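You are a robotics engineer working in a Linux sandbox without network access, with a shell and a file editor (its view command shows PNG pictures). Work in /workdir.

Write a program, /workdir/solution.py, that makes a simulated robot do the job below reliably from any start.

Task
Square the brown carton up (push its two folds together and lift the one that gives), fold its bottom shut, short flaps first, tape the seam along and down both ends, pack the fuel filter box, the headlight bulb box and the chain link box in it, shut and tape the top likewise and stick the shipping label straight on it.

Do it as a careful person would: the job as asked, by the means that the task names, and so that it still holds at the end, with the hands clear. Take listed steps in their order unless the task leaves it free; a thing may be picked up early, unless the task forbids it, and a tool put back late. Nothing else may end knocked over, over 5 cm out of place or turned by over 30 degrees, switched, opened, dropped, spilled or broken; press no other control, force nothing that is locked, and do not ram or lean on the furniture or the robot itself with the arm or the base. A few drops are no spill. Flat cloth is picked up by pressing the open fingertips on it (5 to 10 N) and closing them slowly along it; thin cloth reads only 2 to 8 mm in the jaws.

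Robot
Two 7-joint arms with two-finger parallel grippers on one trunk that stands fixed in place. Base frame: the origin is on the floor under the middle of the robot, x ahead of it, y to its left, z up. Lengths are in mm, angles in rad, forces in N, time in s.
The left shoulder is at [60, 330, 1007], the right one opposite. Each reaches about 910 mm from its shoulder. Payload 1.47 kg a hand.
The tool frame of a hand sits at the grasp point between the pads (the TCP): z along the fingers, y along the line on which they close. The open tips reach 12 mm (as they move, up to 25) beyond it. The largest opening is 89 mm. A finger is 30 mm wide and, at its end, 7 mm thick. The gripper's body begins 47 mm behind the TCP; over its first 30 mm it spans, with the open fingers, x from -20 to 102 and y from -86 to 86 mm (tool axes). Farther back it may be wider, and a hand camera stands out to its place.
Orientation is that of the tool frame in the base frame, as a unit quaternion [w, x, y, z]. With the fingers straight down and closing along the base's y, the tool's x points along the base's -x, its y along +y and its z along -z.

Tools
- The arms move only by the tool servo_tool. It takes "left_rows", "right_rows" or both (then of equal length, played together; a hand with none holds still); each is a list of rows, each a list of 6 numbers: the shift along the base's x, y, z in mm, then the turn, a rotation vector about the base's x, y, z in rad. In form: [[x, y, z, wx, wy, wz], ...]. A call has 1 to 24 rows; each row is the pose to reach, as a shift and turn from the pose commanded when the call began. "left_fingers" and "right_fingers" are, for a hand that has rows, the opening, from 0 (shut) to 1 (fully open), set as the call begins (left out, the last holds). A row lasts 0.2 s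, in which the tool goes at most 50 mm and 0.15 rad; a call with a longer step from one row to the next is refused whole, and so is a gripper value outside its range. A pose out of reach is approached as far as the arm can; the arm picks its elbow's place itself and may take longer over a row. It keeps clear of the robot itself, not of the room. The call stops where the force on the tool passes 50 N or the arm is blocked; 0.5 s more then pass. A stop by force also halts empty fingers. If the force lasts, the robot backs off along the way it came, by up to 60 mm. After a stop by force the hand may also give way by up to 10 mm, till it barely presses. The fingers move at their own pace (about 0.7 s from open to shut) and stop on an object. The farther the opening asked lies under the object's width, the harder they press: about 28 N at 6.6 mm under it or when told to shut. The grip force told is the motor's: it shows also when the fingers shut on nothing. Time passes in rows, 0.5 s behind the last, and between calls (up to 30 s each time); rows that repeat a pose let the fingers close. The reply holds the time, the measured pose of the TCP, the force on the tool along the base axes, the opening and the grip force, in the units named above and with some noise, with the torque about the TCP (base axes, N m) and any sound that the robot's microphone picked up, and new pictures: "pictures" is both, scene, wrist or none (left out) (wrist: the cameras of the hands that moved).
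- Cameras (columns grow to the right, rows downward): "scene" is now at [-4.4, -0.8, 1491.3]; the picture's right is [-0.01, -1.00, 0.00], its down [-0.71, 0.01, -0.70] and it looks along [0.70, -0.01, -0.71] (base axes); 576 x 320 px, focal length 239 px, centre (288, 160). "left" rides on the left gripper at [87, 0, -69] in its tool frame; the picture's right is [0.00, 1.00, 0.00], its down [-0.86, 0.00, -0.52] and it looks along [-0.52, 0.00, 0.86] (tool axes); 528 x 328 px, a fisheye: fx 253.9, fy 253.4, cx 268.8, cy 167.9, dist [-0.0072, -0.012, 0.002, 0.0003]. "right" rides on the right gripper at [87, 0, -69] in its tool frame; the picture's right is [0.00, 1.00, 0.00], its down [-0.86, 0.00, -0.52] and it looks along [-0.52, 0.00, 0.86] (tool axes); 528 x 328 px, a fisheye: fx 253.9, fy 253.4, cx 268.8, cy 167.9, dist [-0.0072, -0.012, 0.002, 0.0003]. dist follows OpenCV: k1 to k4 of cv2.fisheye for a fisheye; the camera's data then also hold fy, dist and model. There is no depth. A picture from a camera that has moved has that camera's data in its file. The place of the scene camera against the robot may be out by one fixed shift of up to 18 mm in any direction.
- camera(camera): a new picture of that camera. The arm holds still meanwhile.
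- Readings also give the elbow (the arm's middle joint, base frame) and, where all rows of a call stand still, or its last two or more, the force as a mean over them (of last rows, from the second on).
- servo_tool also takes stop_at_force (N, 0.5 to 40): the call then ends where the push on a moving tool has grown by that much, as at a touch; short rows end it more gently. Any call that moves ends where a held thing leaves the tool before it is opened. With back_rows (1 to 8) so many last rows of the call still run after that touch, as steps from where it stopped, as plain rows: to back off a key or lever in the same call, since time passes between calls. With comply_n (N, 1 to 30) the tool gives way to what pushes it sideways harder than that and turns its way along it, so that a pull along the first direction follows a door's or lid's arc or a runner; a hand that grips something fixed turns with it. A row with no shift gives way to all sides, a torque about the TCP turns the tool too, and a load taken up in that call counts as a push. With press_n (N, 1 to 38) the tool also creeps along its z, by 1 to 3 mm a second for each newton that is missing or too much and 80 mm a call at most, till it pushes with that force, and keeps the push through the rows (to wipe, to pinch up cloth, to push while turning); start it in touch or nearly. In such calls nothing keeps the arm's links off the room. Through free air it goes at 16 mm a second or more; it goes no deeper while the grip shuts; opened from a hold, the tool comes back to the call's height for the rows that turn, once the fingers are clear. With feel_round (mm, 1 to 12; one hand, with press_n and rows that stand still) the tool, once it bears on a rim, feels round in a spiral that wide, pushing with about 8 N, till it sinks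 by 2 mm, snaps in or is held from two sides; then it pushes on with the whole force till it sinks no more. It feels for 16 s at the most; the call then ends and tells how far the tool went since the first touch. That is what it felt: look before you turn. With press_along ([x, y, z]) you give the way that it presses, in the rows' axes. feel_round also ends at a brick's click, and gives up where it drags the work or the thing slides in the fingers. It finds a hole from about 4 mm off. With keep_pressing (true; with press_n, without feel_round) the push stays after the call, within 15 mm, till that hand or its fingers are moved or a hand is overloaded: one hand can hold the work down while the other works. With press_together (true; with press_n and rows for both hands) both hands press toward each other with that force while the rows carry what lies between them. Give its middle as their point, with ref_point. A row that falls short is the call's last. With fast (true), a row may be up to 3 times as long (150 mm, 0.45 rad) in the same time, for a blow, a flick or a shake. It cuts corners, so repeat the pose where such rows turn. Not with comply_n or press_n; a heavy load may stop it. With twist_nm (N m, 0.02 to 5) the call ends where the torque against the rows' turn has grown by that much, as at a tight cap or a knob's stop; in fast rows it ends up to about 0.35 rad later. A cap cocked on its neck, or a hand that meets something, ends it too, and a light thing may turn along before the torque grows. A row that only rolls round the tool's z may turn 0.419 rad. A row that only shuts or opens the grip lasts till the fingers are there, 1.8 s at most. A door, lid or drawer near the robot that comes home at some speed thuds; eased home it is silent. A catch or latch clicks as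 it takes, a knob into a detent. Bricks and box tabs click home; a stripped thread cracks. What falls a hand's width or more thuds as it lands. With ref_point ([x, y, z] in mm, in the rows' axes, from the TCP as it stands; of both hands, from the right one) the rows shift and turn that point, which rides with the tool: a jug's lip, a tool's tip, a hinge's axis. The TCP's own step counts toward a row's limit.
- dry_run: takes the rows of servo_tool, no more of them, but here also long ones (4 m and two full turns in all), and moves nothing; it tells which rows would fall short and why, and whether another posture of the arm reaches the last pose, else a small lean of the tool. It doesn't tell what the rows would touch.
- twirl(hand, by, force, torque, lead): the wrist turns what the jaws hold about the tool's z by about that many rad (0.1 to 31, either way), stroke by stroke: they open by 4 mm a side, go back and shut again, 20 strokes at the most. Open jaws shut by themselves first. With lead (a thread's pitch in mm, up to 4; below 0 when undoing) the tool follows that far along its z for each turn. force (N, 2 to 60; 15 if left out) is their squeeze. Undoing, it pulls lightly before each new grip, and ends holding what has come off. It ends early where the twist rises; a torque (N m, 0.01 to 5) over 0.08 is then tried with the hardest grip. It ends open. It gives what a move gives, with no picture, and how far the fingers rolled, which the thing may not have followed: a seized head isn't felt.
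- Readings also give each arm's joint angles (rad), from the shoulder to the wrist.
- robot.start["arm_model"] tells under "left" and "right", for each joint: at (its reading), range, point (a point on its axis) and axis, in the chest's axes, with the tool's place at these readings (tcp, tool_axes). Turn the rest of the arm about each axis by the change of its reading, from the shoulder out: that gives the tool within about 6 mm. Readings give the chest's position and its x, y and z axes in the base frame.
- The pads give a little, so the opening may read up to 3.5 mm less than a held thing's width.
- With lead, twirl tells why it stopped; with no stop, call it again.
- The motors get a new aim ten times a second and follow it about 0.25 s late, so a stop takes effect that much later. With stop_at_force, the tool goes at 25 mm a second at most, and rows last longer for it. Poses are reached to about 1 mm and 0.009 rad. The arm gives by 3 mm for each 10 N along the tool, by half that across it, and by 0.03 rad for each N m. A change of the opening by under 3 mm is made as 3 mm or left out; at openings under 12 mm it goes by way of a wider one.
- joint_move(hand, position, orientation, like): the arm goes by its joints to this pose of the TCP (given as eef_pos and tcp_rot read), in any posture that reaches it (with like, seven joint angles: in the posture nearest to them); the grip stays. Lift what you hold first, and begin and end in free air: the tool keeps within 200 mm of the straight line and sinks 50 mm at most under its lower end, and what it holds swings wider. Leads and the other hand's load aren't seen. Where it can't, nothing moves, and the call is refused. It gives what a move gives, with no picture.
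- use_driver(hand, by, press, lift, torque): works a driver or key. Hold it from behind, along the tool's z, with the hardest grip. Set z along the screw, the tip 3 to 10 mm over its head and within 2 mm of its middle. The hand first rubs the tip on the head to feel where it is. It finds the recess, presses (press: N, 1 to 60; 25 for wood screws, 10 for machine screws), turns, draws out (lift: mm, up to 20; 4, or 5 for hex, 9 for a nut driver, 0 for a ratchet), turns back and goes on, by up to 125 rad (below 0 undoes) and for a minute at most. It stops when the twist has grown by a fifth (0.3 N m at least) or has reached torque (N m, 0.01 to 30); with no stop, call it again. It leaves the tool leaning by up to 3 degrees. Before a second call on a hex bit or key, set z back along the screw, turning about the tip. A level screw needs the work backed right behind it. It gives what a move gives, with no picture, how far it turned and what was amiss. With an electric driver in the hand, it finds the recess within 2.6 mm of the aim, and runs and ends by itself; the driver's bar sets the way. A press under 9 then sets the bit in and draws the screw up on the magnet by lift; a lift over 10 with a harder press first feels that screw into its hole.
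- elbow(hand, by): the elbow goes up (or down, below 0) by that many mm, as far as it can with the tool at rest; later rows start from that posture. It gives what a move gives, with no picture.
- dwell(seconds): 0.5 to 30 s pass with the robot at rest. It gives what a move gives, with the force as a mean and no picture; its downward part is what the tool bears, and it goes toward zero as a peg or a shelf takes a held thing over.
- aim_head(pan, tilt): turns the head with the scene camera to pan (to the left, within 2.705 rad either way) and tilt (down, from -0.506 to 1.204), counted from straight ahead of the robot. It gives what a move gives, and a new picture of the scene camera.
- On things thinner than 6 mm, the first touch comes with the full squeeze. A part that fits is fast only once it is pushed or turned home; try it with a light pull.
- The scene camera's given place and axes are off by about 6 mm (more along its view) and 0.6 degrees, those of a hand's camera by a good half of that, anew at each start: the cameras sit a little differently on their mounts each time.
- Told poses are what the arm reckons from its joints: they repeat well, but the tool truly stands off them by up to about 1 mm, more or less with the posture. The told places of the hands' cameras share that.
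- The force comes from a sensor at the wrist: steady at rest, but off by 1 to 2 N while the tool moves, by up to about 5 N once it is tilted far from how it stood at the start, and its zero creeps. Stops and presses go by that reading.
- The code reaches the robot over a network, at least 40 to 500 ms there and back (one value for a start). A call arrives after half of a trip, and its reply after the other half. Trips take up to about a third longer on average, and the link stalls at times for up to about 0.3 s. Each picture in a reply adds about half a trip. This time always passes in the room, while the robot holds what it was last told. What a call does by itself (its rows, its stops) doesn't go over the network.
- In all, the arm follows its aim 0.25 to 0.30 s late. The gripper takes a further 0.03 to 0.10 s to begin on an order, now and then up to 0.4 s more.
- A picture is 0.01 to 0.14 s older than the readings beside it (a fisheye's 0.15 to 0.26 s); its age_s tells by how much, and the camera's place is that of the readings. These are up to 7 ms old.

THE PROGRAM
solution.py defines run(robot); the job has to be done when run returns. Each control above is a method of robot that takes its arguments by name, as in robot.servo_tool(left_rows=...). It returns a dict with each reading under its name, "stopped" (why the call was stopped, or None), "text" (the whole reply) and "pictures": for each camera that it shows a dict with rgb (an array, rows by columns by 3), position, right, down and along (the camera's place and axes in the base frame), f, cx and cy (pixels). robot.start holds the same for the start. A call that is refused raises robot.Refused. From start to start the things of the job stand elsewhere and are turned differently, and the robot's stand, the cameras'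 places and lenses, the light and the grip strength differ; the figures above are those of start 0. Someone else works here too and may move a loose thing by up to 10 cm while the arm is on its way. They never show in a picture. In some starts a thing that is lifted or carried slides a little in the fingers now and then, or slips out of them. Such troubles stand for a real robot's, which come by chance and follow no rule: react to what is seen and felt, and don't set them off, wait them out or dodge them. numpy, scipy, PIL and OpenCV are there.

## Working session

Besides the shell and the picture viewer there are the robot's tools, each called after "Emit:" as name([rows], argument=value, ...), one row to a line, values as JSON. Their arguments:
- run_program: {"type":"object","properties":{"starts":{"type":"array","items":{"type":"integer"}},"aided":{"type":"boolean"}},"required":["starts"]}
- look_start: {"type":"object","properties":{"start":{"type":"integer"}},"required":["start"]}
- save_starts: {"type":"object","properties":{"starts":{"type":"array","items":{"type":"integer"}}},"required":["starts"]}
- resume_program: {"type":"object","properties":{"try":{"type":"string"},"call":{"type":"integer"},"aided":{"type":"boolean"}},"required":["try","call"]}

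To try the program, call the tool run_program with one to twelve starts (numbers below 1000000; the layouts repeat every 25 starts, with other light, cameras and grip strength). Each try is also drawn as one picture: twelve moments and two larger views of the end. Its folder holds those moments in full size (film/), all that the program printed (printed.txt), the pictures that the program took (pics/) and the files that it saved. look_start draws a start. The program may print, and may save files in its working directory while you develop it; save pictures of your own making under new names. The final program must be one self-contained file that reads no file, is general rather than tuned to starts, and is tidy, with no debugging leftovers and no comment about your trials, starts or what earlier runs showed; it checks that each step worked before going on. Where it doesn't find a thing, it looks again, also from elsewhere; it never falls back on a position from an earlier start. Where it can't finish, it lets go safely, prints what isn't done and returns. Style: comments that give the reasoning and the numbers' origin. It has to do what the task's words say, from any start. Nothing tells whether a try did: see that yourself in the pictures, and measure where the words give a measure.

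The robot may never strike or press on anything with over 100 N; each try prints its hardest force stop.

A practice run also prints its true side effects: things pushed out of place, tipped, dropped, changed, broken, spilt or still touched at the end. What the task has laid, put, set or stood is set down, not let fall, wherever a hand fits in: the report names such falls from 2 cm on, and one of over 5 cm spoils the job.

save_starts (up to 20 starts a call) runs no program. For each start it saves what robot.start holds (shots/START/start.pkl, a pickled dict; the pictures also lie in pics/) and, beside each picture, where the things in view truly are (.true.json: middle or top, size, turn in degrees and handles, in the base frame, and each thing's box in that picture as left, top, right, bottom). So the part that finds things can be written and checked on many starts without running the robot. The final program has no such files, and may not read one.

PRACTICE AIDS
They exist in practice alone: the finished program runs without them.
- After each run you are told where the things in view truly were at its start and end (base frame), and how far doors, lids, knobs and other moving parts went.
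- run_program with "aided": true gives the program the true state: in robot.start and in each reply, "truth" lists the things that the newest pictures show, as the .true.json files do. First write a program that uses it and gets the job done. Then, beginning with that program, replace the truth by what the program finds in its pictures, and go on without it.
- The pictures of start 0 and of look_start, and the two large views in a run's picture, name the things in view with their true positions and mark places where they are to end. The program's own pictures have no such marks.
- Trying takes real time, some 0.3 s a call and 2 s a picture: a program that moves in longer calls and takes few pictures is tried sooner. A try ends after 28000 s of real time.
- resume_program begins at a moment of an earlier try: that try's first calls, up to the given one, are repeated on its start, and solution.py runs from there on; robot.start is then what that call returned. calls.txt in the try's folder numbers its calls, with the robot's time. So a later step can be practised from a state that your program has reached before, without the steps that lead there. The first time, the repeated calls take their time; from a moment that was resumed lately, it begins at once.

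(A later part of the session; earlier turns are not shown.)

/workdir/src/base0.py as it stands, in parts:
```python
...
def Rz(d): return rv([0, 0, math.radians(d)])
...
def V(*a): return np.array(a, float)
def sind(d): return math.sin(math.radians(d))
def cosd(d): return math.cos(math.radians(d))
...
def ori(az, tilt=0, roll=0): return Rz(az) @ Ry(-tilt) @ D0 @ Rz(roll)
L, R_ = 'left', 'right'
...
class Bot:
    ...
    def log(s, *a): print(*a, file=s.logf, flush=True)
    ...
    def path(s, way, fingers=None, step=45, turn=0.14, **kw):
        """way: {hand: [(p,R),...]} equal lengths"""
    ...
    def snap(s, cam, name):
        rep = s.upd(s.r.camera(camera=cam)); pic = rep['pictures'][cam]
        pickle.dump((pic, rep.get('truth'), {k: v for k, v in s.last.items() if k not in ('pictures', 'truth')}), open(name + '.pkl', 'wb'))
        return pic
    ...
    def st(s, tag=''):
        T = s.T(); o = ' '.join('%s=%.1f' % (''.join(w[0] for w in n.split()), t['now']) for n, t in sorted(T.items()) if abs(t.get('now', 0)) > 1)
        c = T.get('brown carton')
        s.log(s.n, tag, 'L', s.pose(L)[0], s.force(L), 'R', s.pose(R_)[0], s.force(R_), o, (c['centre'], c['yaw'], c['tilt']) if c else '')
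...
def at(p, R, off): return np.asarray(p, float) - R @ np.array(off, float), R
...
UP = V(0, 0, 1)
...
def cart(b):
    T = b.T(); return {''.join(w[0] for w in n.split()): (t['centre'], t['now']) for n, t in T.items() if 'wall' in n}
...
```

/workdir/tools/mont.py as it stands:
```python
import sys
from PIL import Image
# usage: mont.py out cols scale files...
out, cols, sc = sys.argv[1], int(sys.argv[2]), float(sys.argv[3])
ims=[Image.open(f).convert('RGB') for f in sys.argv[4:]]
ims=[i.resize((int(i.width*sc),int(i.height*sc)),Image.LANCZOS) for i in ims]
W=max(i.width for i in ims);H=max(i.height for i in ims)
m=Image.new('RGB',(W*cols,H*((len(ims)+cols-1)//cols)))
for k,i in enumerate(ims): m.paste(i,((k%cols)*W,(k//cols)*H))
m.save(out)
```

```bash
cd /workdir && ls && ls src tools && cat src/base0.py
```

```text
pics
runs
shots
solution.py
src
start0
tmp
tools
src:
base0.py
e1.py
e2.py
e3.py
e4.py
e5.py
e6.py
e7.py
e8.py
e9.py

tools:
ikscan.py
last.sh
mont.py
vis.py
import math, pickle
import numpy as np
import cv2
from scipy.spatial.transform import Rotation as Rot

def q2R(q): return Rot.from_quat([q[1], q[2], q[3], q[0]]).as_matrix()
def R2q(R):
    x, y, z, w = Rot.from_matrix(R).as_quat(); return [float(w), float(x), float(y), float(z)]
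def rv(v): return Rot.from_rotvec(np.asarray(v, float)).as_matrix()
def logR(R): return Rot.from_matrix(R).as_rotvec()
def Rx(d): return rv([math.radians(d), 0, 0])
def Ry(d): return rv([0, math.radians(d), 0])
def Rz(d): return rv([0, 0, math.radians(d)])
def unit(v):
    v = np.asarray(v, float); return v / np.linalg.norm(v)
def V(*a): return np.array(a, float)
def sind(d): return math.sin(math.radians(d))
def cosd(d): return math.cos(math.radians(d))
norm = np.linalg.norm
DOWN = np.diag([-1., 1., -1.])
D0 = np.diag([1., -1., -1.])
def ori(az, tilt=0, roll=0): return Rz(az) @ Ry(-tilt) @ D0 @ Rz(roll)
L, R_ = 'left', 'right'
np.set_printoptions(precision=1, suppress=True, linewidth=200)

class Kin:
    def __init__(s, m, chest):
        s.at = np.array(m['at']); s.rng = np.array(m['range']); s.pt = np.array(m['point']) + chest
        s.ax = np.array([unit(a) for a in m['axis']]); s.tcp = np.array(m['tcp']) + chest
        s.R0 = Rot.from_matrix(np.array(m['tool_axes']).T).as_matrix()
        s.K = [np.cross(np.eye(3), a) for a in s.ax]
    def fk(s, q):
        R = np.eye(3); t = np.zeros(3); P = []; A = []
        for i in range(7):
            P.append(R @ s.pt[i] + t); A.append(R @ s.ax[i])
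            d = q[i] - s.at[i]; K = s.K[i]
            Ri = np.eye(3) + math.sin(d) * K + (1 - math.cos(d)) * K @ K
            t = t + R @ (s.pt[i] - Ri @ s.pt[i]); R = R @ Ri
        return R @ s.tcp + t, R @ s.R0, np.array(P), np.array(A)
    def ik(s, p, R, q, pull=0.1, n=60):
        q = np.array(q, float)
        for it in range(n):
            p1, R1, P, A = s.fk(q)
            e = np.r_[(p - p1) / 300, logR(R @ R1.T)]
            J = np.vstack([np.cross(A, p1 - P).T / 300, A.T])
            Ji = J.T @ np.linalg.inv(J @ J.T + 1e-3 * np.eye(6))
            g = np.zeros(7); g[2] = -q[2]
            g += 8 * (np.maximum(s.rng[:, 0] + .4 - q, 0) - np.maximum(q - s.rng[:, 1] + .4, 0))
            dq = Ji @ e + (pull if it < n - 8 else 0) * (np.eye(7) - Ji @ J) @ g
            q = np.clip(q + dq * min(1, 0.4 / (abs(dq).max() + 1e-9)), s.rng[:, 0], s.rng[:, 1])
        p1, R1, P, A = s.fk(q)
        return q, norm(p - p1) + 300 * norm(logR(R @ R1.T))
    def posture(s, p, R):
        best = None
        az = math.atan2(p[1] - s.pt[0][1], p[0] - s.pt[0][0]) * s.ax[0][2]
        for j7 in (0, 2, -2):
            for j6 in (1.2, -0.3):
                q, e = s.ik(p, R, [az, 0, 0, 1.5, 0, j6, j7], pull=0.3)
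                c = e + abs(q[2]) + abs(q[4]) + 0.3 * abs(q[6])
                if best is None or c < best[0]: best = (c, q, e)
        return best[1], best[2]

def interp(a, b, t):
    return a[0] + (b[0] - a[0]) * t, rv(logR(b[1] @ a[1].T) * t) @ a[1]

class Bot:
    def __init__(s, robot):
        s.r = robot; s.last = robot.start; s.cmd = {}; s.n = 0
        for h in (L, R_): s.sync(h)
        m = robot.start.get('arm_model') or ARM
        s.kin = {h: Kin(m[h], V(0, 0, 1007)) for h in (L, R_)}
        s.logf = open('log.txt', 'w')
    def log(s, *a): print(*a, file=s.logf, flush=True)
    def pose(s, h): return np.array(s.last[h + '_eef_pos'], float), q2R(s.last[h + '_tcp_rot'])
    def sync(s, h): s.cmd[h] = s.pose(h)
    def force(s, h): return np.array(s.last[h + '_force'], float)
    def torque(s, h): return np.array(s.last[h + '_ft_torque'], float)
    def gap(s, h): return s.last[h + '_finger_gap']
    def q(s, h): return np.array(s.last[h + '_joint angles'])
    def upd(s, rep):
        d = dict(s.last); d.update(rep); s.last = d; s.n += 1; return rep
    def jmove(s, h, p, R, like=None):
        if like is None:
            like, e = s.kin[h].posture(np.array(p), R)
            if e > 3: s.log('ik err', h, e)
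        rep = s.upd(s.r.joint_move(hand=h, position=[float(x) for x in p], orientation=R2q(R), like=[float(x) for x in like]))
        s.sync(h)
        if rep['stopped']: s.log('JSTOP', rep['stopped'])
    def path(s, way, fingers=None, step=45, turn=0.14, **kw):
        """way: {hand: [(p,R),...]} equal lengths"""
        dense = {h: [] for h in way}; cur = {h: s.cmd[h] for h in way}
        for k in range(len(next(iter(way.values())))):
            nxt = {h: (cur[h][0] if way[h][k][0] is None else np.array(way[h][k][0], float), cur[h][1] if way[h][k][1] is None else way[h][k][1]) for h in way}
            n = max(max(1, math.ceil(norm(nxt[h][0] - cur[h][0]) / step), math.ceil(norm(logR(nxt[h][1] @ cur[h][1].T)) / turn)) for h in way)
            for h in way: dense[h] += [interp(cur[h], nxt[h], (i + 1) / n) for i in range(n)]
            cur = nxt
        n = len(next(iter(dense.values())))
        for i in range(0, n, 24):
            args = dict(kw)
            for h in way:
                pc, Rc = s.cmd[h]
                args[h + '_rows'] = [[*map(float, a - pc), *map(float, logR(b @ Rc.T))] for a, b in dense[h][i:i + 24]]
                if fingers and h in fingers and i == 0: args[h + '_fingers'] = float(np.clip(fingers[h] / 89, 0, 1))
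            rep = s.upd(s.r.servo_tool(**args))
            for h in way: s.cmd[h] = dense[h][min(n, i + 24) - 1]
            if rep['stopped']:
                s.log(s.n, 'STOP', rep['stopped'][11:90]) if 'as was asked' not in rep['stopped'] else None
                for h in way: s.sync(h)
                return rep
        for h in way:
            e = norm(s.pose(h)[0] - s.cmd[h][0])
            if 'press_n' in kw or 'comply_n' in kw: s.sync(h)
            elif e > 6 + norm(s.force(h)): s.log(s.n, h, 'short by %.0f' % e, s.q(h))
        return rep
    def move(s, h, p=None, R=None, gap=None, **kw):
        return s.path({h: [(p, R)]}, None if gap is None else {h: gap}, **kw)
    def shift(s, h, d, **kw): return s.move(h, s.cmd[h][0] + np.array(d, float), **kw)
    def grip(s, h, gap): return s.move(h, gap=gap)
    def snap(s, cam, name):
        rep = s.upd(s.r.camera(camera=cam)); pic = rep['pictures'][cam]
        pickle.dump((pic, rep.get('truth'), {k: v for k, v in s.last.items() if k not in ('pictures', 'truth')}), open(name + '.pkl', 'wb'))
        return pic
    def T(s): return {t['name'].replace('brown carton ', ''): t for t in s.last.get('truth', [])}
    def st(s, tag=''):
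        T = s.T(); o = ' '.join('%s=%.1f' % (''.join(w[0] for w in n.split()), t['now']) for n, t in sorted(T.items()) if abs(t.get('now', 0)) > 1)
        c = T.get('brown carton')
        s.log(s.n, tag, 'L', s.pose(L)[0], s.force(L), 'R', s.pose(R_)[0], s.force(R_), o, (c['centre'], c['yaw'], c['tilt']) if c else '')
CAM_P = V(87, 0, -69); CAM_A = unit([-0.517, 0, 0.856])
def cam_pose(R, target, dist):
    return np.asarray(target, float) - R @ CAM_A * dist - R @ CAM_P
def at(p, R, off): return np.asarray(p, float) - R @ np.array(off, float), R
ARM = {'left': {'at': [0.75643, -0.25552, -0.29182, 1.98165, -0.07557, 1.40237, -2.65465], 'range': [[-3.05433, 3.05433], [-2.02458, 2.05949], [-3.05433, 3.05433], [-0.05236, 3.15905], [-3.05433, 3.05433], [-1.65806, 3.10669], [-3.05433, 3.05433]], 'point': [[60.0, 330.0, 0.0], [60.0, 330.0, 0.0], [6.1, 380.8, 283.5], [51.9, 358.4, 296.2], [364.6, 199.8, 316.1], [364.6, 199.8, 316.1], [432.1, 164.3, 219.4]], 'axis': [[0.0, 0.0, -1.0], [0.6863, 0.7273, 0.0], [0.1838, -0.1734, -0.9675], [0.4549, 0.8876, -0.0727], [-0.8723, 0.4605, 0.1645], [0.4671, 0.8842, 0.0018], [-0.0037, -0.0001, 1.0]], 'slides': [False, False, False, False, False, False, False], 'tcp': [432.7, 164.3, 69.6], 'tool_axes': [[-1.0, -0.0008, -0.0037], [-0.0008, 1.0, 0.0001], [0.0037, 0.0001, -1.0]]}, 'right': {'at': [0.98088, -0.36408, -0.31172, 1.91515, -0.10978, 1.57464, -2.45568], 'range': [[-3.05433, 3.05433], [-2.02458, 2.05949], [-3.05433, 3.05433], [-0.05236, 3.15905], [-3.05433, 3.05433], [-1.65806, 3.10669], [-3.05433, 3.05433]], 'point': [[60.0, -330.0, 0.0], [60.0, -330.0, 0.0], [1.9, -416.7, 273.8], [41.3, -386.9, 291.6], [311.0, -176.1, 369.9], [311.0, -176.1, 369.9], [369.7, -127.9, 272.9]], 'axis': [[0.0, 0.0, 1.0], [-0.831, 0.5563, 0.0], [-0.1981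, -0.296, 0.9344], [-0.6316, 0.7676, 0.1092], [0.7725, 0.6351, 0.0037], [-0.6351, 0.7725, -0.0004], [0.0002, -0.0004, -1.0]], 'slides': [False, False, False, False, False, False, False], 'tcp': [369.8, -127.9, 123.1], 'tool_axes': [[-1.0, -0.0022, -0.0001], [-0.0022, 1.0, -0.0004], [0.0002, -0.0004, -1.0]]}}
UP = V(0, 0, 1)
ROLLER = V(202.5, 26.5, 1)
def gun_pose(p, t, alpha):
    x = -(cosd(alpha) * t + sind(alpha) * UP); z = np.cross(t, UP)
    return at(p, np.column_stack([x, np.cross(z, x), z]), ROLLER)
def frame(z, x):
    z = unit(z); x = unit(np.array(x, float) - z * (z @ np.array(x, float))); return np.column_stack([x, np.cross(z, x), z])
def clamp_pose(c, az, h, lean, half):
    sgn = 1 if h == L else -1
    M = Rz(az) @ Ry(lean)
    R = M @ frame([0, -sgn, -1], [1, 0, 0])
    return at(c + M @ V(0, sgn * half, 0), R, [0, 7 * sgn, 24.6])
def cart(b):
    T = b.T(); return {''.join(w[0] for w in n.split()): (t['centre'], t['now']) for n, t in T.items() if 'wall' in n}
def flap_pose(hinge, inw, phi, tilt, r1, w=15, flat=False, dig=0, xdir=None):
    """closed finger rolling on the outside of a flap"""
    d = cosd(phi) * UP + sind(phi) * inw; n = sind(phi) * UP - cosd(phi) * inw
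    z = sind(tilt) * inw - cosd(tilt) * UP; lead = cosd(tilt) * inw + sind(tilt) * UP
    R = frame(z, lead if xdir is None else xdir)
    if phi < 90 - tilt: tip = hinge + r1 * d - w * lead
    else: tip = hinge + (r1 - 2 * w) * d + w * lead
    return at(tip + n * (1.8 - dig), R, [0, 0, 24.6])
```

```bash
cd /workdir && for f in src/e5.py src/e6.py src/e7.py src/e8.py src/e9.py; do echo "#### $f"; cat $f; done; cat tools/last.sh; cat tools/vis.py; cat tools/ikscan.py; ls tries 2>/dev/null | tail -20
```

```text
#### src/e5.py
def run(robot):
    b = Bot(robot)
    b.jmove(R_, V(560, -500, 1050), ori(0, 20))
    b.jmove(L, V(450, 200, 1100), ori(-60, 60))
    b.upd(robot.aim_head(pan=-0.35, tilt=0.8))
    R = ori(0, 31)
    b.move(R_, cam_pose(R, V(560, -576, 858), 260), R); b.snap(R_, 'g1')
    b.move(R_, cam_pose(R, V(690, -570, 858), 160), R); b.snap(R_, 'g2')
    b.log(b.T()['red tape gun'])
    d = V(cosd(10), sind(10), 0); h = V(470, -609, 829) + 35 * d
    R = ori(10, 0)
    b.move(R_, h + V(0, 0, 120), R, gap=70)
    b.move(R_, h + V(0, 0, 2), R, step=20); b.st('at')
    b.grip(R_, 0); b.log(b.gap(R_), b.last['right_gripper_force']); b.snap(R_, 'g3')
    b.shift(R_, [0, 0, 100], step=10); b.upd(robot.dwell(seconds=1)); b.log(b.force(R_), b.last['right_ft_torque'], b.T()['red tape gun'])
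    b.move(R_, V(520, -400, 1150), ori(0, 90, 150), step=25, turn=0.1); b.log(b.q(R_))
    b.snap('scene', 's1'); b.log(b.force(R_), b.last['right_ft_torque'], b.T().get('red tape gun'))
    b.snap(R_, 'g4')
#### src/e6.py
def run(robot):
    b = Bot(robot)
    def g(tag):
        T = b.T().get('red tape gun'); p, R = b.pose(R_); F = b.force(R_) - F0; r = p + R @ ROLLER - c0
        b.log(b.n, tag, 'roller', V(r @ t, r @ s, r[2]), 'F', V(F @ t, F @ s, F[2]), 'M %.2f' % (b.torque(R_) @ s), b.gap(R_), T and R.T @ (V(*T['centre']) - p), [(k, v) for k, v in b.last.items() if 'sound' in k], b.q(R_))
    t = V(-sind(60), cosd(60), 0); s = np.cross(t, UP); c0 = V(650, -400, 812.5 + 12.5)
    b.move(R_, V(520, -500, 1100)); F0 = 0
    b.jmove(R_, *gun_pose(c0 + V(0, 0, 70), t, 80)); b.log(b.q(R_))
    R = ori(-90, 50)
    b.move(L, V(480, -200, 950), R, gap=60)
    b.move(L, V(480, -200, 850), R)
    b.shift(L, [0, 0, -30], step=3, stop_at_force=5); b.shift(L, [0, 0, -6]); b.log(b.force(L))
    b.snap(L, 'a')
    b.move(R_, *gun_pose(c0 + V(0, 0, 10), t, 80)); F0 = b.force(R_); g('above')
    b.shift(R_, [0, 0, -20], step=2, stop_at_force=3); g('touch')
    b.shift(R_, [0, 0, -2]); g('press')
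    for i in range(4):
        b.shift(R_, 20 * t, step=8); g('roll')
    b.snap(L, 'b')
    p, R = b.cmd[R_]; c = p + R @ ROLLER
    b.move(R_, *gun_pose(c + 30 * t + V(0, 0, 15), t, 80), step=8); g('lift')
    b.snap(L, 'b2')
    c = c + 50 * t
    b.move(R_, *gun_pose(c, t, 80), step=8); g('down')
    c = c + 10 * t
    b.move(R_, *gun_pose(c, t, 110), step=8); g('down')
    c = c + 50 * t + V(0, 0, 20)
    for a in (120, 130, 138):
        rep = b.move(R_, *gun_pose(c, t, a), step=8); g('a%d' % a)
    b.snap(L, 'c')
    c = c + 80 * t + V(0, 0, 40)
    for a in (140, 150, 156, 162):
        rep = b.move(R_, *gun_pose(c, t, a), step=8); g('a%d' % a)
    b.snap(L, 'd'); b.snap('scene', 'e')
    b.log(list(b.T()))
#### src/e7.py
def run(robot):
    b = Bot(robot)
    b.move(R_, V(480, -440, 920), gap=25)
    c = V(*b.T()['brown carton']['centre']); c[2] = 800
    RL = ori(-90, 14, -90); RR = ori(90, 15, 90)
    tipL = V(0, 7, 24.6); tipR = V(0, 12.5, 25.3)
    b.move(L, *at(c + V(0, 112, 100), RL, tipL), gap=0)
    b.move(L, *at(c + V(0, 112, 10), RL, tipL), step=20)
    b.shift(L, [0, 0, -12], step=2, stop_at_force=2)
    b.move(R_, *at(c + V(0, -305, 10), RR, tipR), step=20)
    b.shift(R_, [0, 0, -12], step=2, stop_at_force=2)
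    def tips(tag):
        pL = b.pose(L)[0] + b.pose(L)[1] @ tipL; pR = b.pose(R_)[0] + b.pose(R_)[1] @ tipR; T = b.T(); C = T.get('brown carton')
        b.log(b.n, tag, pL, b.force(L), pR, b.force(R_), T['left wall']['now'], C and (C['centre'], C['tilt']))
    tips('table')
    b.shift(R_, [0, 0, 7.5]); tips('up')
    b.shift(R_, [0, 70, 0], step=4, stop_at_force=5); tips('touch')
    for i in range(3): b.shift(R_, [0, 5, 0]); tips('push')
    for i in range(3): b.shift(R_, [0, 1, 4]); tips('lift')
    for i in range(3):
        if b.T()['left wall']['now'] < 3: b.shift(R_, [0, 4, 0]); tips('push')
    if b.T()['left wall']['now'] < 3: return
    H = V(c[0], c[1] + 112 - 210, 803.5)
    def fold(a, squeeze):
        r = 150 - squeeze
        return at(H + V(0, -r * cosd(a), r * sind(a)), ori(90, np.interp(a, [60, 100], [15, 6]), 90), tipR)
    for a, sq in ((12, 12), (20, 8), (30, 6)):
        b.move(R_, *fold(a, sq), step=8); tips('a%d' % a)
    for a in (45, 60, 75, 85):
        b.path({R_: [fold(a - 7, 5), fold(a, 5)], L: [at(c + V(0, 112, 4 + (x - 30) * .2), ori(-90, 15 + (x - 30) * .5, -90), tipL) for x in (a - 7, a)]}, step=10); tips('a%d' % a)
    b.shift(L, [0, 60, 200]); tips('Loff')
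    for a in (95, 105, 115, 125, 135, 145, 130, 115, 105, 95, 90):
        b.move(R_, *fold(a, 4), step=8); tips('a%d' % a)
    b.shift(R_, [0, -20, 40], step=8); tips('back')
    b.snap('scene', 's3')
#### src/e8.py
def run(robot):
    b = Bot(robot)
    c = V(488.5, -190, 878.5); az = -1
    def both(lst, **kw): b.path({h: [clamp_pose(cc, a, h, lean, half) for cc, a, lean, half in lst] for h in (L, R_)}, **kw)
    both([(c + V(0, 0, 120), az, -30, 135)], fingers={L: 0, R_: 0})
    both([(c, az, -45, 130)]); b.log(b.q(L), b.q(R_))
    both([(c, az, -45, 102)], step=5); b.st('sq')
    both([(c + V(0, 0, 30), az, -45, 102)], step=10); b.st('lift')
    c2 = V(490, -190, 923)
    both([(c2 + V(0, 0, z), 0, a, 102) for a, z in ((-30, 10), (-15, 30), (0, 40), (15, 40), (30, 35), (45, 10))], step=15, turn=0.09); b.st('turned'); b.log(b.q(L), b.q(R_), cart(b))
    both([(c2 + V(0, 0, -6), 0, 45, 102)], step=1.5, stop_at_force=1.5); b.st('set'); b.log(cart(b))
    b.snap('scene', 'a')
    b.path({L: [(b.cmd[L][0] + V(0, 30, 0), None)], R_: [(b.cmd[R_][0] + V(0, -30, 0), None)]}, step=6); b.st('rel')
    both([(c2 + V(0, 0, 160), 0, 0, 150)]); b.log(cart(b))
    b.snap('scene', 'b')
    for n, t in b.T().items():
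        if 'flap' in n: b.log(n, t['centre'], t['pivot'], t['now'])
#### src/e9.py
def run(robot):
    b = Bot(robot)
    c = V(492, -190.5, 924); e = V(0, 1, 0)
    def sf(phis, **kw):
        b.path({h: [flap_pose(c + s * 106.7 * e + 44 * UP, -s * e, p, 35, 68) for p in phis] for h, s in ((L, 1), (R_, -1))}, **kw)
    sf([-20])
    cur = -20
    for top in (20, 60, 90, 120, 140):
        sf(np.arange(cur + 10, top + 1, 10)); b.st('fold %d' % top)
        if top == 140: b.snap('scene', 'a')
        cur = max(-10, top - 70)
        sf(np.arange(top - 10, cur - 1, -10)); b.st('rel')
    b.upd(robot.dwell(seconds=20)); b.st('wait')
    b.snap('scene', 'b')
#!/bin/bash
# usage: last.sh npics cols scale
d=$(ls -d /workdir/runs/* | sort -V | tail -1); echo $d; cat $d/log.txt; tail -1 $d/calls.txt
[ -n "$1" ] && python3 /workdir/tools/mont.py /workdir/tmp/m.png ${2:-2} ${3:-1} $(ls $d/pics/*.png | sort -V | tail -$1)
date +%T
import pickle, numpy as np, cv2, glob, sys
from PIL import Image
sys.path.insert(0,'/workdir/src')
from base0 import *
def lastrun(): return sorted(glob.glob('/workdir/runs/*'))[-1]
def ld(n, run=None): return pickle.load(open(f'{run or lastrun()}/{n}.pkl','rb'))
def proj(pic,P):
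    d=np.asarray(P,float)-pic['position']; x=d@pic['right'];y=d@pic['down'];z=d@pic['along']
    if 'dist' not in pic: return np.stack([pic['cx']+pic['f']*x/z,pic['cy']+pic['f']*y/z],-1)
    r=np.hypot(x,y)+1e-9;t=np.arctan2(r,z);k=pic['dist'];td=t*(1+k[0]*t**2+k[1]*t**4+k[2]*t**6+k[3]*t**8)
    return np.stack([pic['cx']+pic['f']*td*x/r,pic['cy']+pic['fy']*td*y/r],-1)
def ortho(pic,o,u,v,ur,vr,s,grid=0):
    """image: columns along u, rows along -v"""
    a=np.arange(ur[0],ur[1],1/s);b=np.arange(vr[1],vr[0],-1/s)
    P=np.asarray(o,float)+a[None,:,None]*np.asarray(u,float)+b[:,None,None]*np.asarray(v,float)
    m=proj(pic,P).astype(np.float32)
    im=cv2.remap(pic['rgb'],m[...,0]-.5,m[...,1]-.5,cv2.INTER_CUBIC)
    if grid:
        for x in range(int(np.ceil(ur[0]/grid))*grid,ur[1],grid):
            cv2.putText(im,str(x),(int((x-ur[0])*s)-8,12),0,0.4,(0,255,255))
            for y in range(int(np.ceil(vr[0]/grid))*grid,vr[1],grid): cv2.circle(im,(int((x-ur[0])*s),int((vr[1]-y)*s)),1,(0,255,255),-1)
        for y in range(int(np.ceil(vr[0]/grid))*grid,vr[1],grid): cv2.putText(im,str(y),(2,int((vr[1]-y)*s)+4),0,0.4,(0,255,255))
    return im
def save(im,n='m'): Image.fromarray(im).save(f'/workdir/tmp/{n}.png')
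from vis import *
K={h:Kin(ARM[h],V(0,0,1007)) for h in (L,R_)}
def track(h,poses,q):
    k=K[h]; qs=[];em=0;sm=9
    for i,(p,R) in enumerate(poses):
        q,e=k.ik(p,R,q,pull=0.2,n=60 if i==0 else 20); qs.append(q); em=max(em,e)
        p1,R1,P,A=k.fk(q); J=np.vstack([np.cross(A,p1-P).T/300,A.T]); sm=min(sm,np.linalg.svd(J)[1][-1])
    qs=np.array(qs); mg=np.minimum(qs-k.rng[:,0],k.rng[:,1]-qs).min()
    return qs,em,sm,mg
if __name__=='__main__':
  for c in (V(440,-260,0),V(490,-190,0),V(540,-100,0)):
    for top in (900,974):
      for az in (0,15,30,45,60,90):
        t=V(-sind(az),cosd(az),0)
        P=[gun_pose(c+s*t+UP*(top+z),t,a) for s,z,a in [(-130,-50,105),(-121,0,105),(-100,12,100),(-50,12,85),(0,12,70),(50,12,55),(100,12,40),(121,0,35),(121,-50,35),(121,-50,60)]]
        o=[]
        for q0 in ([0,0,0,2,1.6,1.2,0.7],[0,0,0,2,-0.8,-1,-2.5],[0,0,0,2,-0.8,-1,2.8]):
            qs,em,sm,mg=track(R_,P,q0); o.append('e%3.0f s%.2f m%.2f J3 %.1f J4 %.1f J5 %4.1f..%4.1f'%(em,sm,mg,abs(qs[:,2]).max(),qs[:,3].max(),qs[:,4].min(),qs[:,4].max()))
        print(c[:2],top,az,o[0], o[1][:16], o[2][:16])
```

View /workdir/start0/pics/000_scene.png

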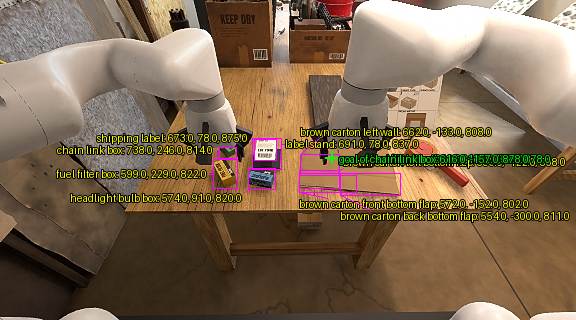

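```bash
cd /workdir && cat shots/2/pics/*scene.true.json | python3 -c "
import json,sys
for t in json.load(sys.stdin): print(t)
"; ls runs; ls runs/015_start2 runs/015_start2/pics; cat runs/015_start2/printed.txt | head -50; nproc; free -g
```

```text
time_s
things
002_start1
004_start2
005_start2
006_start2
007_start2
008_start2
009_start2
010_start2
011_start2
012_start2
013_start2
014_start2
015_start2
runs/015_start2:
a.pkl
b.pkl
calls.txt
film
film.png
log.txt
pics
printed.txt
solution.py

runs/015_start2/pics:
074_scene.json
074_scene.png
088_scene.json
088_scene.png
092_scene.json
092_scene.png
2
               total        used        free      shared  buff/cache   available
Mem:               3           0           3           0           0           3
Swap:              0           0           0
```

```bash
cd /workdir && cat shots/2/pics/*scene.true.json | python3 -c "
import json,sys
for t in json.load(sys.stdin)['things']: print(t)
"
```

```text
{'name': 'brown carton', 'centre': [550.0, -185.0, 802.0], 'size': [210.0, 96.0, 4.0], 'yaw': -90.0, 'tilt': 0, 'foot_top_z': [800.0, 803.0]}
{'name': 'fuel filter box', 'centre': [477.0, 179.0, 822.0], 'size': [100.0, 50.0, 45.0], 'yaw': -147.0, 'tilt': 0, 'foot_top_z': [800.0, 845.0], 'box': [217, 158, 246, 192]}
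{'name': 'brown carton inside', 'top': [508.0, -185.0, 878.0], 'size': [198.0, 138.0], 'yaw': -90.0}
{'name': 'headlight bulb box', 'centre': [433.0, 63.0, 820.0], 'size': [85.0, 45.0, 40.0], 'yaw': -59.0, 'tilt': 0, 'foot_top_z': [800.0, 840.0], 'box': [251, 173, 281, 200]}
{'name': 'chain link box', 'centre': [627.0, 164.0, 814.0], 'size': [65.0, 40.0, 28.0], 'yaw': -51.0, 'tilt': 0, 'foot_top_z': [800.0, 828.0], 'box': [231, 134, 253, 153]}
{'name': 'shipping label', 'centre': [622.0, 40.0, 875.0], 'size': [76.0, 114.0, 0.0], 'yaw': -90.0, 'tilt': 0, 'foot_top_z': [874.0, 876.0], 'box': [263, 121, 286, 144]}
{'name': 'brown carton left bottom flap', 'centre': [468.0, -155.0, 808.0], 'handles': [[438.0, -179.0, 809.0]], 'moves': 'turns', 'axis': [0.0, -1.0, 0.03], 'pivot': [506.0, -155.0, 808.0], 'now': 0.0, 'shut_open': [90.0, 0.0], 'box': [310, 170, 357, 190]}
{'name': 'brown carton front bottom flap', 'centre': [464.0, -185.0, 802.0], 'handles': [[434.0, -151.0, 802.0]], 'moves': 'turns', 'axis': [0.0, 1.0, 0.0], 'pivot': [502.0, -185.0, 802.0], 'now': 0.0, 'shut_open': [90.0, 0.0], 'box': [310, 173, 375, 192]}
{'name': 'brown carton back bottom flap', 'centre': [464.0, -335.0, 811.0], 'handles': [[434.0, -369.0, 811.0]], 'moves': 'turns', 'axis': [0.0, -1.0, 0.0], 'pivot': [502.0, -335.0, 811.0], 'now': 0.0, 'shut_open': [90.0, 0.0], 'box': [355, 171, 422, 191]}
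{'name': 'brown carton left wall', 'centre': [550.0, -155.0, 808.0], 'moves': 'turns', 'axis': [-1.0, 0.0, 0.0], 'pivot': [550.0, -230.0, 809.0], 'now': 2.0, 'shut_open': [90.0, 0.0], 'box': [308, 151, 353, 171]}
{'name': 'brown carton back wall', 'centre': [550.0, -335.0, 811.0], 'moves': 'turns', 'axis': [-1.0, 0.0, 0.0], 'pivot': [550.0, -440.0, 809.0], 'now': 178.0, 'shut_open': [90.0, 0.0], 'box': [349, 150, 415, 172]}
{'name': 'brown carton left top flap', 'centre': [632.0, -155.0, 808.0], 'handles': [[662.0, -155.0, 808.0]], 'moves': 'turns', 'axis': [0.0, 1.0, -0.03], 'pivot': [594.0, -155.0, 808.0], 'now': 0.0, 'shut_open': [90.0, 0.0], 'box': [308, 136, 349, 151]}
{'name': 'label stand', 'centre': [640.0, 40.0, 837.0], 'size': [110.0, 110.0, 75.0], 'yaw': -90.0, 'tilt': 0, 'foot_top_z': [800.0, 875.0], 'box': [260, 120, 290, 154]}
{'name': 'brown carton front top flap', 'centre': [636.0, -185.0, 802.0], 'handles': [[666.0, -185.0, 802.0]], 'moves': 'turns', 'axis': [0.0, -1.0, 0.0], 'pivot': [598.0, -185.0, 802.0], 'now': 0.0, 'shut_open': [90.0, 0.0]}
{'name': 'brown carton back top flap', 'centre': [636.0, -335.0, 811.0], 'handles': [[666.0, -335.0, 811.0]], 'moves': 'turns', 'axis': [0.0, 1.0, 0.0], 'pivot': [598.0, -335.0, 811.0], 'now': 0.0, 'shut_open': [90.0, 0.0], 'box': [347, 136, 406, 150]}
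```

View /workdir/runs/015_start2/pics/092_scene.png

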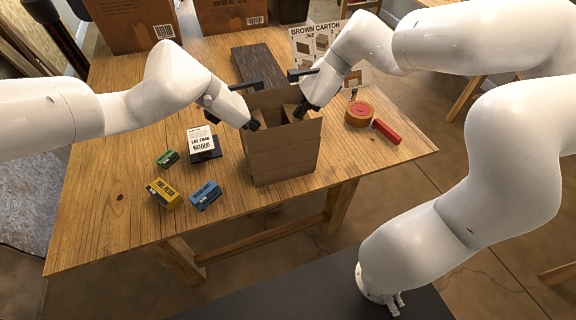

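```bash
cd /workdir && cat >> src/base0.py <<'EOF'
def long_pose(c, az, h, phi, r=62, tilt=45, along=30):
    """closed fingers, coming along the seam; lowest tip corner rides on the long flap. left: near flap."""
    sg = 1 if h == L else -1
    M = Rz(az); inw = M @ V(sg, 0, 0)
    hinge = c + 48 * UP - 76.9 * inw + M @ V(0, sg * along, 0)
    d = cosd(phi) * UP + sind(phi) * inw; n = sind(phi) * UP - cosd(phi) * inw
    R = ori(az - 90 * sg, tilt)
    side = np.sign(R[:, 1] @ inw)
    if phi <= 90: return at(hinge + r * d + 1.8 * n, R, [-15, 7 * side, 24.6])
    return at(hinge + (r - 14) * d + 1.8 * n, R, [-15, -7 * side, 24.6])
EOF
cat > src/e10.py <<'EOF'
def run(robot):
    b = Bot(robot)
    c = V(492, -190.5, 924); az = -2
    b.path({h: [(b.cmd[h][0] + V(0, 0, 70), None)] for h in (L, R_)})
    up = lambda pr, z: (pr[0] + z * UP, pr[1])
    b.path({h: [up(long_pose(c, az, h, -18), 50), long_pose(c, az, h, -18)] for h in (L, R_)}, step=25); b.st('ready')
    def lf(phis, **kw): b.path({h: [long_pose(c, az, h, p) for p in phis] for h in (L, R_)}, **kw)
    cur = -20
    for top in (20, 50, 70, 90, 100, 110, 120):
        lf(np.arange(cur + 10, top + 1, 10)); b.st('fold %d' % top); cur = top
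    b.snap('scene', 'a')
    lf(np.arange(110, 19, -10)); b.st('rel')
    b.snap('scene', 'b'); b.log(cart(b))
EOF
cat src/base0.py src/e10.py > solution.py
```

```text
(no output)
```

Emit:
resume_program(try="015_start2", call=69, aided=true)

```text
start 2: the program ran to its end; ended at 155 s after 12 calls; force stops 7, the hardest at 66 N; side effects: lot carton back bottom is still touched; lot carton front bottom is still touched; picture: runs/016_start2/film.png
truly, at the start (base frame, mm): brown carton middle [550.0, -185.0, 802.0], turned -90.0 degrees; fuel filter box middle [477.0, 179.0, 822.0], turned -147.0 degrees; brown carton inside top [508.0, -185.0, 878.0], turned -90.0 degrees; headlight bulb box middle [433.0, 63.0, 820.0], turned -59.0 degrees; chain link box middle [627.0, 164.0, 814.0], turned -51.0 degrees; shipping label middle [622.0, 40.0, 875.0], turned -90.0 degrees; brown carton left bottom flap middle [468.0, -155.0, 808.0], turned to 0.0 degrees (shut 90.0, open 0.0); brown carton front bottom flap middle [464.0, -185.0, 802.0], turned to 0.0 degrees (shut 90.0, open 0.0); brown carton back bottom flap middle [464.0, -335.0, 811.0], turned to 0.0 degrees (shut 90.0, open 0.0); brown carton left wall middle [550.0, -155.0, 808.0], turned to 2.0 degrees (shut 90.0, open 0.0); brown carton back wall middle [550.0, -335.0, 811.0], turned to 178.0 degrees (shut 90.0, open 0.0); brown carton left top flap middle [632.0, -155.0, 808.0], turned to 0.0 degrees (shut 90.0, open 0.0); label stand middle [640.0, 40.0, 837.0], turned -90.0 degrees; brown carton front top flap middle [636.0, -185.0, 802.0], turned to 0.0 degrees (shut 90.0, open 0.0); brown carton back top flap middle [636.0, -335.0, 811.0], turned to 0.0 degrees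 (shut 90.0, open 0.0)
truly, at the end (base frame, mm): brown carton middle [428.0, -188.0, 924.0], turned -113.0 degrees; fuel filter box middle [477.0, 179.0, 822.0], turned -147.0 degrees; brown carton inside top [499.0, -218.0, 966.0], turned -113.0 degrees; headlight bulb box middle [433.0, 63.0, 820.0], turned -59.0 degrees; chain link box middle [627.0, 164.0, 814.0], turned -51.0 degrees; shipping label middle [622.0, 40.0, 875.0], turned -90.0 degrees; brown carton front bottom flap middle [433.0, -190.0, 1010.0], turned to 8.7 degrees (shut 90.0, open 0.0); brown carton back bottom flap middle [564.0, -245.0, 1010.0], turned to 8.9 degrees (shut 90.0, open 0.0); brown carton left bottom flap middle [526.0, -153.0, 980.0], turned to 72.6 degrees (shut 90.0, open 0.0); brown carton right bottom flap middle [471.0, -282.0, 980.0], turned to 72.6 degrees (shut 90.0, open 0.0); brown carton back wall middle [569.0, -248.0, 924.0], turned to 90.1 degrees (shut 90.0, open 0.0); brown carton left wall middle [541.0, -119.0, 924.0], turned to 89.9 degrees (shut 90.0, open 0.0); brown carton right wall middle [457.0, -316.0, 924.0], turned to 89.9 degrees (shut 90.0, open 0.0); brown carton front top flap middle [425.0, -186.0, 838.0], turned to -4.7 degrees (shut 90.0, open 0.0); brown carton back top flap middle [569.0, -247.0, 838.0], turned to 0.9 degrees (shut 90.0, open 0.0); brown carton left top flap middle [540.0, -120.0, 841.0], turned to 1.2 degrees (shut 90.0, open 0.0)
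truly, parts that move: brown carton left bottom flap turns from 90 (shut) to 0 (open) degrees: 0 at the start, 0 to 135.8 on the way, 72.6 at the end; brown carton front bottom flap turns from 90 (shut) to 0 (open) degrees: 0 at the start, 0 to 9.1 on the way, 8.7 at the end; brown carton back bottom flap turns from 90 (shut) to 0 (open) degrees: 0 at the start, 0 to 9 on the way, 8.9 at the end; brown carton left wall turns from 90 (shut) to 0 (open) degrees: 2 at the start, 2 to 90.1 on the way, 89.9 at the end; brown carton back wall turns from 90 (shut) to 0 (open) degrees: 178 at the start, 89.9 to 178 on the way, 90.1 at the end; brown carton left top flap turns from 90 (shut) to 0 (open) degrees: 0 at the start, 0 to 1.2 on the way, 1.2 at the end; brown carton front top flap turns from 90 (shut) to 0 (open) degrees: 0 at the start, -4.7 to 1.7 on the way, -4.7 at the end; brown carton back top flap turns from 90 (shut) to 0 (open) degrees: 0 at the start, -0.8 to 2 on the way, 0.9 at the end
```

```bash
cd /workdir && tools/last.sh 2 2 1.3
```

```text
/workdir/runs/016_start2
2 ready L [ 388.1 -149.8 1058.5] [-0.2 -0.5  0.2] R [ 594.6 -230.4 1058.5] [-1.  -0.6  0.6] bw=90.9 ftf=1.6 lbf=71.3 ltf=1.2 lw=89.1 rbf=72.4 rw=89.1 ([415.0, -187.0, 924.0], -92.0, 90)
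3 fold 20 L [ 415.1 -154.4 1061.2] [-24.   10.8   7.6] R [ 563.4 -242.3 1061.3] [ 22.  -11.8  -0.5] bbf=9.0 bw=90.1 fbf=9.1 lbf=71.7 lw=89.9 rbf=72.6 rw=89.9 ([414.0, -189.0, 924.0], -97.0, 90)
4 STOP row 3 (left hand): the force on the tool passed its limit at 62 N (the readings
4 fold 50 L [ 416.8 -156.8 1061. ] [-2.9  1.4 -0.1] R [ 559.8 -255.6 1061.8] [ 1.  -2.9 -0.2] bbf=7.9 bw=89.9 fbf=8.2 lbf=71.8 ltf=1.2 lw=90.1 rbf=72.6 rw=90.1 ([414.0, -189.0, 924.0], -103.0, 90)
5 STOP row 3 (left hand): the force on the tool passed its limit at 64 N (the readings
5 fold 70 L [ 420.9 -158.3 1059.2] [-3.3  2.7  0.7] R [ 557.9 -262.4 1061.7] [ 3.3 -2.5  1.9] bbf=8.6 bw=90.1 fbf=8.8 lbf=72.0 ltf=1.2 lw=89.9 rbf=72.5 rw=89.9 ([417.0, -188.0, 924.0], -106.0, 90)
6 STOP row 3 (left hand): the force on the tool passed its limit at 57 N (the readings
6 fold 90 L [ 422.3 -160.9 1058.7] [-3.8  3.2  0.2] R [ 556.3 -267.8 1062.3] [ 3.7 -3.5  0.4] bbf=8.8 bw=90.1 fbf=8.9 lbf=72.2 ltf=1.2 lw=89.9 rbf=72.5 rw=89.9 ([418.0, -190.0, 924.0], -108.0, 90)
7 STOP row 3 (left hand): the force on the tool passed its limit at 58 N (the readings
7 fold 100 L [ 423.6 -163.1 1054.1] [-3.6  2.6  0.4] R [ 556.5 -271.4 1062.2] [ 2.  -2.8  1.4] bbf=8.9 btf=1.1 bw=90.1 fbf=8.9 lbf=72.3 ltf=1.2 lw=89.9 rbf=72.5 rw=89.9 ([420.0, -191.0, 924.0], -109.0, 90)
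8 STOP row 3 (left hand): the force on the tool passed its limit at 66 N (the readings
8 fold 110 L [ 425.  -166.6 1044.6] [-2.4  2.7 -0.3] R [ 558.7 -273.7 1062.1] [ 2.8 -2.1  3. ] bbf=8.9 btf=2.0 bw=90.1 fbf=8.9 lbf=72.5 ltf=1.2 lw=89.9 rbf=72.6 rw=89.9 ([424.0, -191.0, 924.0], -110.0, 90)
9 STOP row 3 (right hand): the force on the tool passed its limit at 56 N (the reading
9 fold 120 L [ 429.8 -165.5 1031. ] [-3.8  6.  -2.5] R [ 561.4 -278.2 1062.4] [ 3.1 -3.5  1.9] bbf=9.0 bw=90.1 fbf=8.4 ftf=-3.5 lbf=72.6 ltf=1.2 lw=89.9 rbf=72.7 rw=89.9 ([432.0, -188.0, 924.0], -114.0, 90)
11 STOP row 3 (right hand): the force on the tool passed its limit at 56 N (the reading
11 rel L [ 425.7 -169.6 1034.1] [-2.8  1.9 -0.8] R [ 559.4 -276.3 1061.6] [ 2.2 -2.4  2.3] bbf=9.0 bw=90.1 fbf=8.9 ftf=-4.7 lbf=72.6 ltf=1.2 lw=89.9 rbf=72.6 rw=89.9 ([429.0, -187.0, 924.0], -113.0, 90)
{'bw': ([570.0, -248.0, 924.0], 90.1), 'lw': ([541.0, -119.0, 924.0], 89.9), 'rw': ([457.0, -316.0, 924.0], 89.9)}
81 154.7 s camera
00:31:18
```

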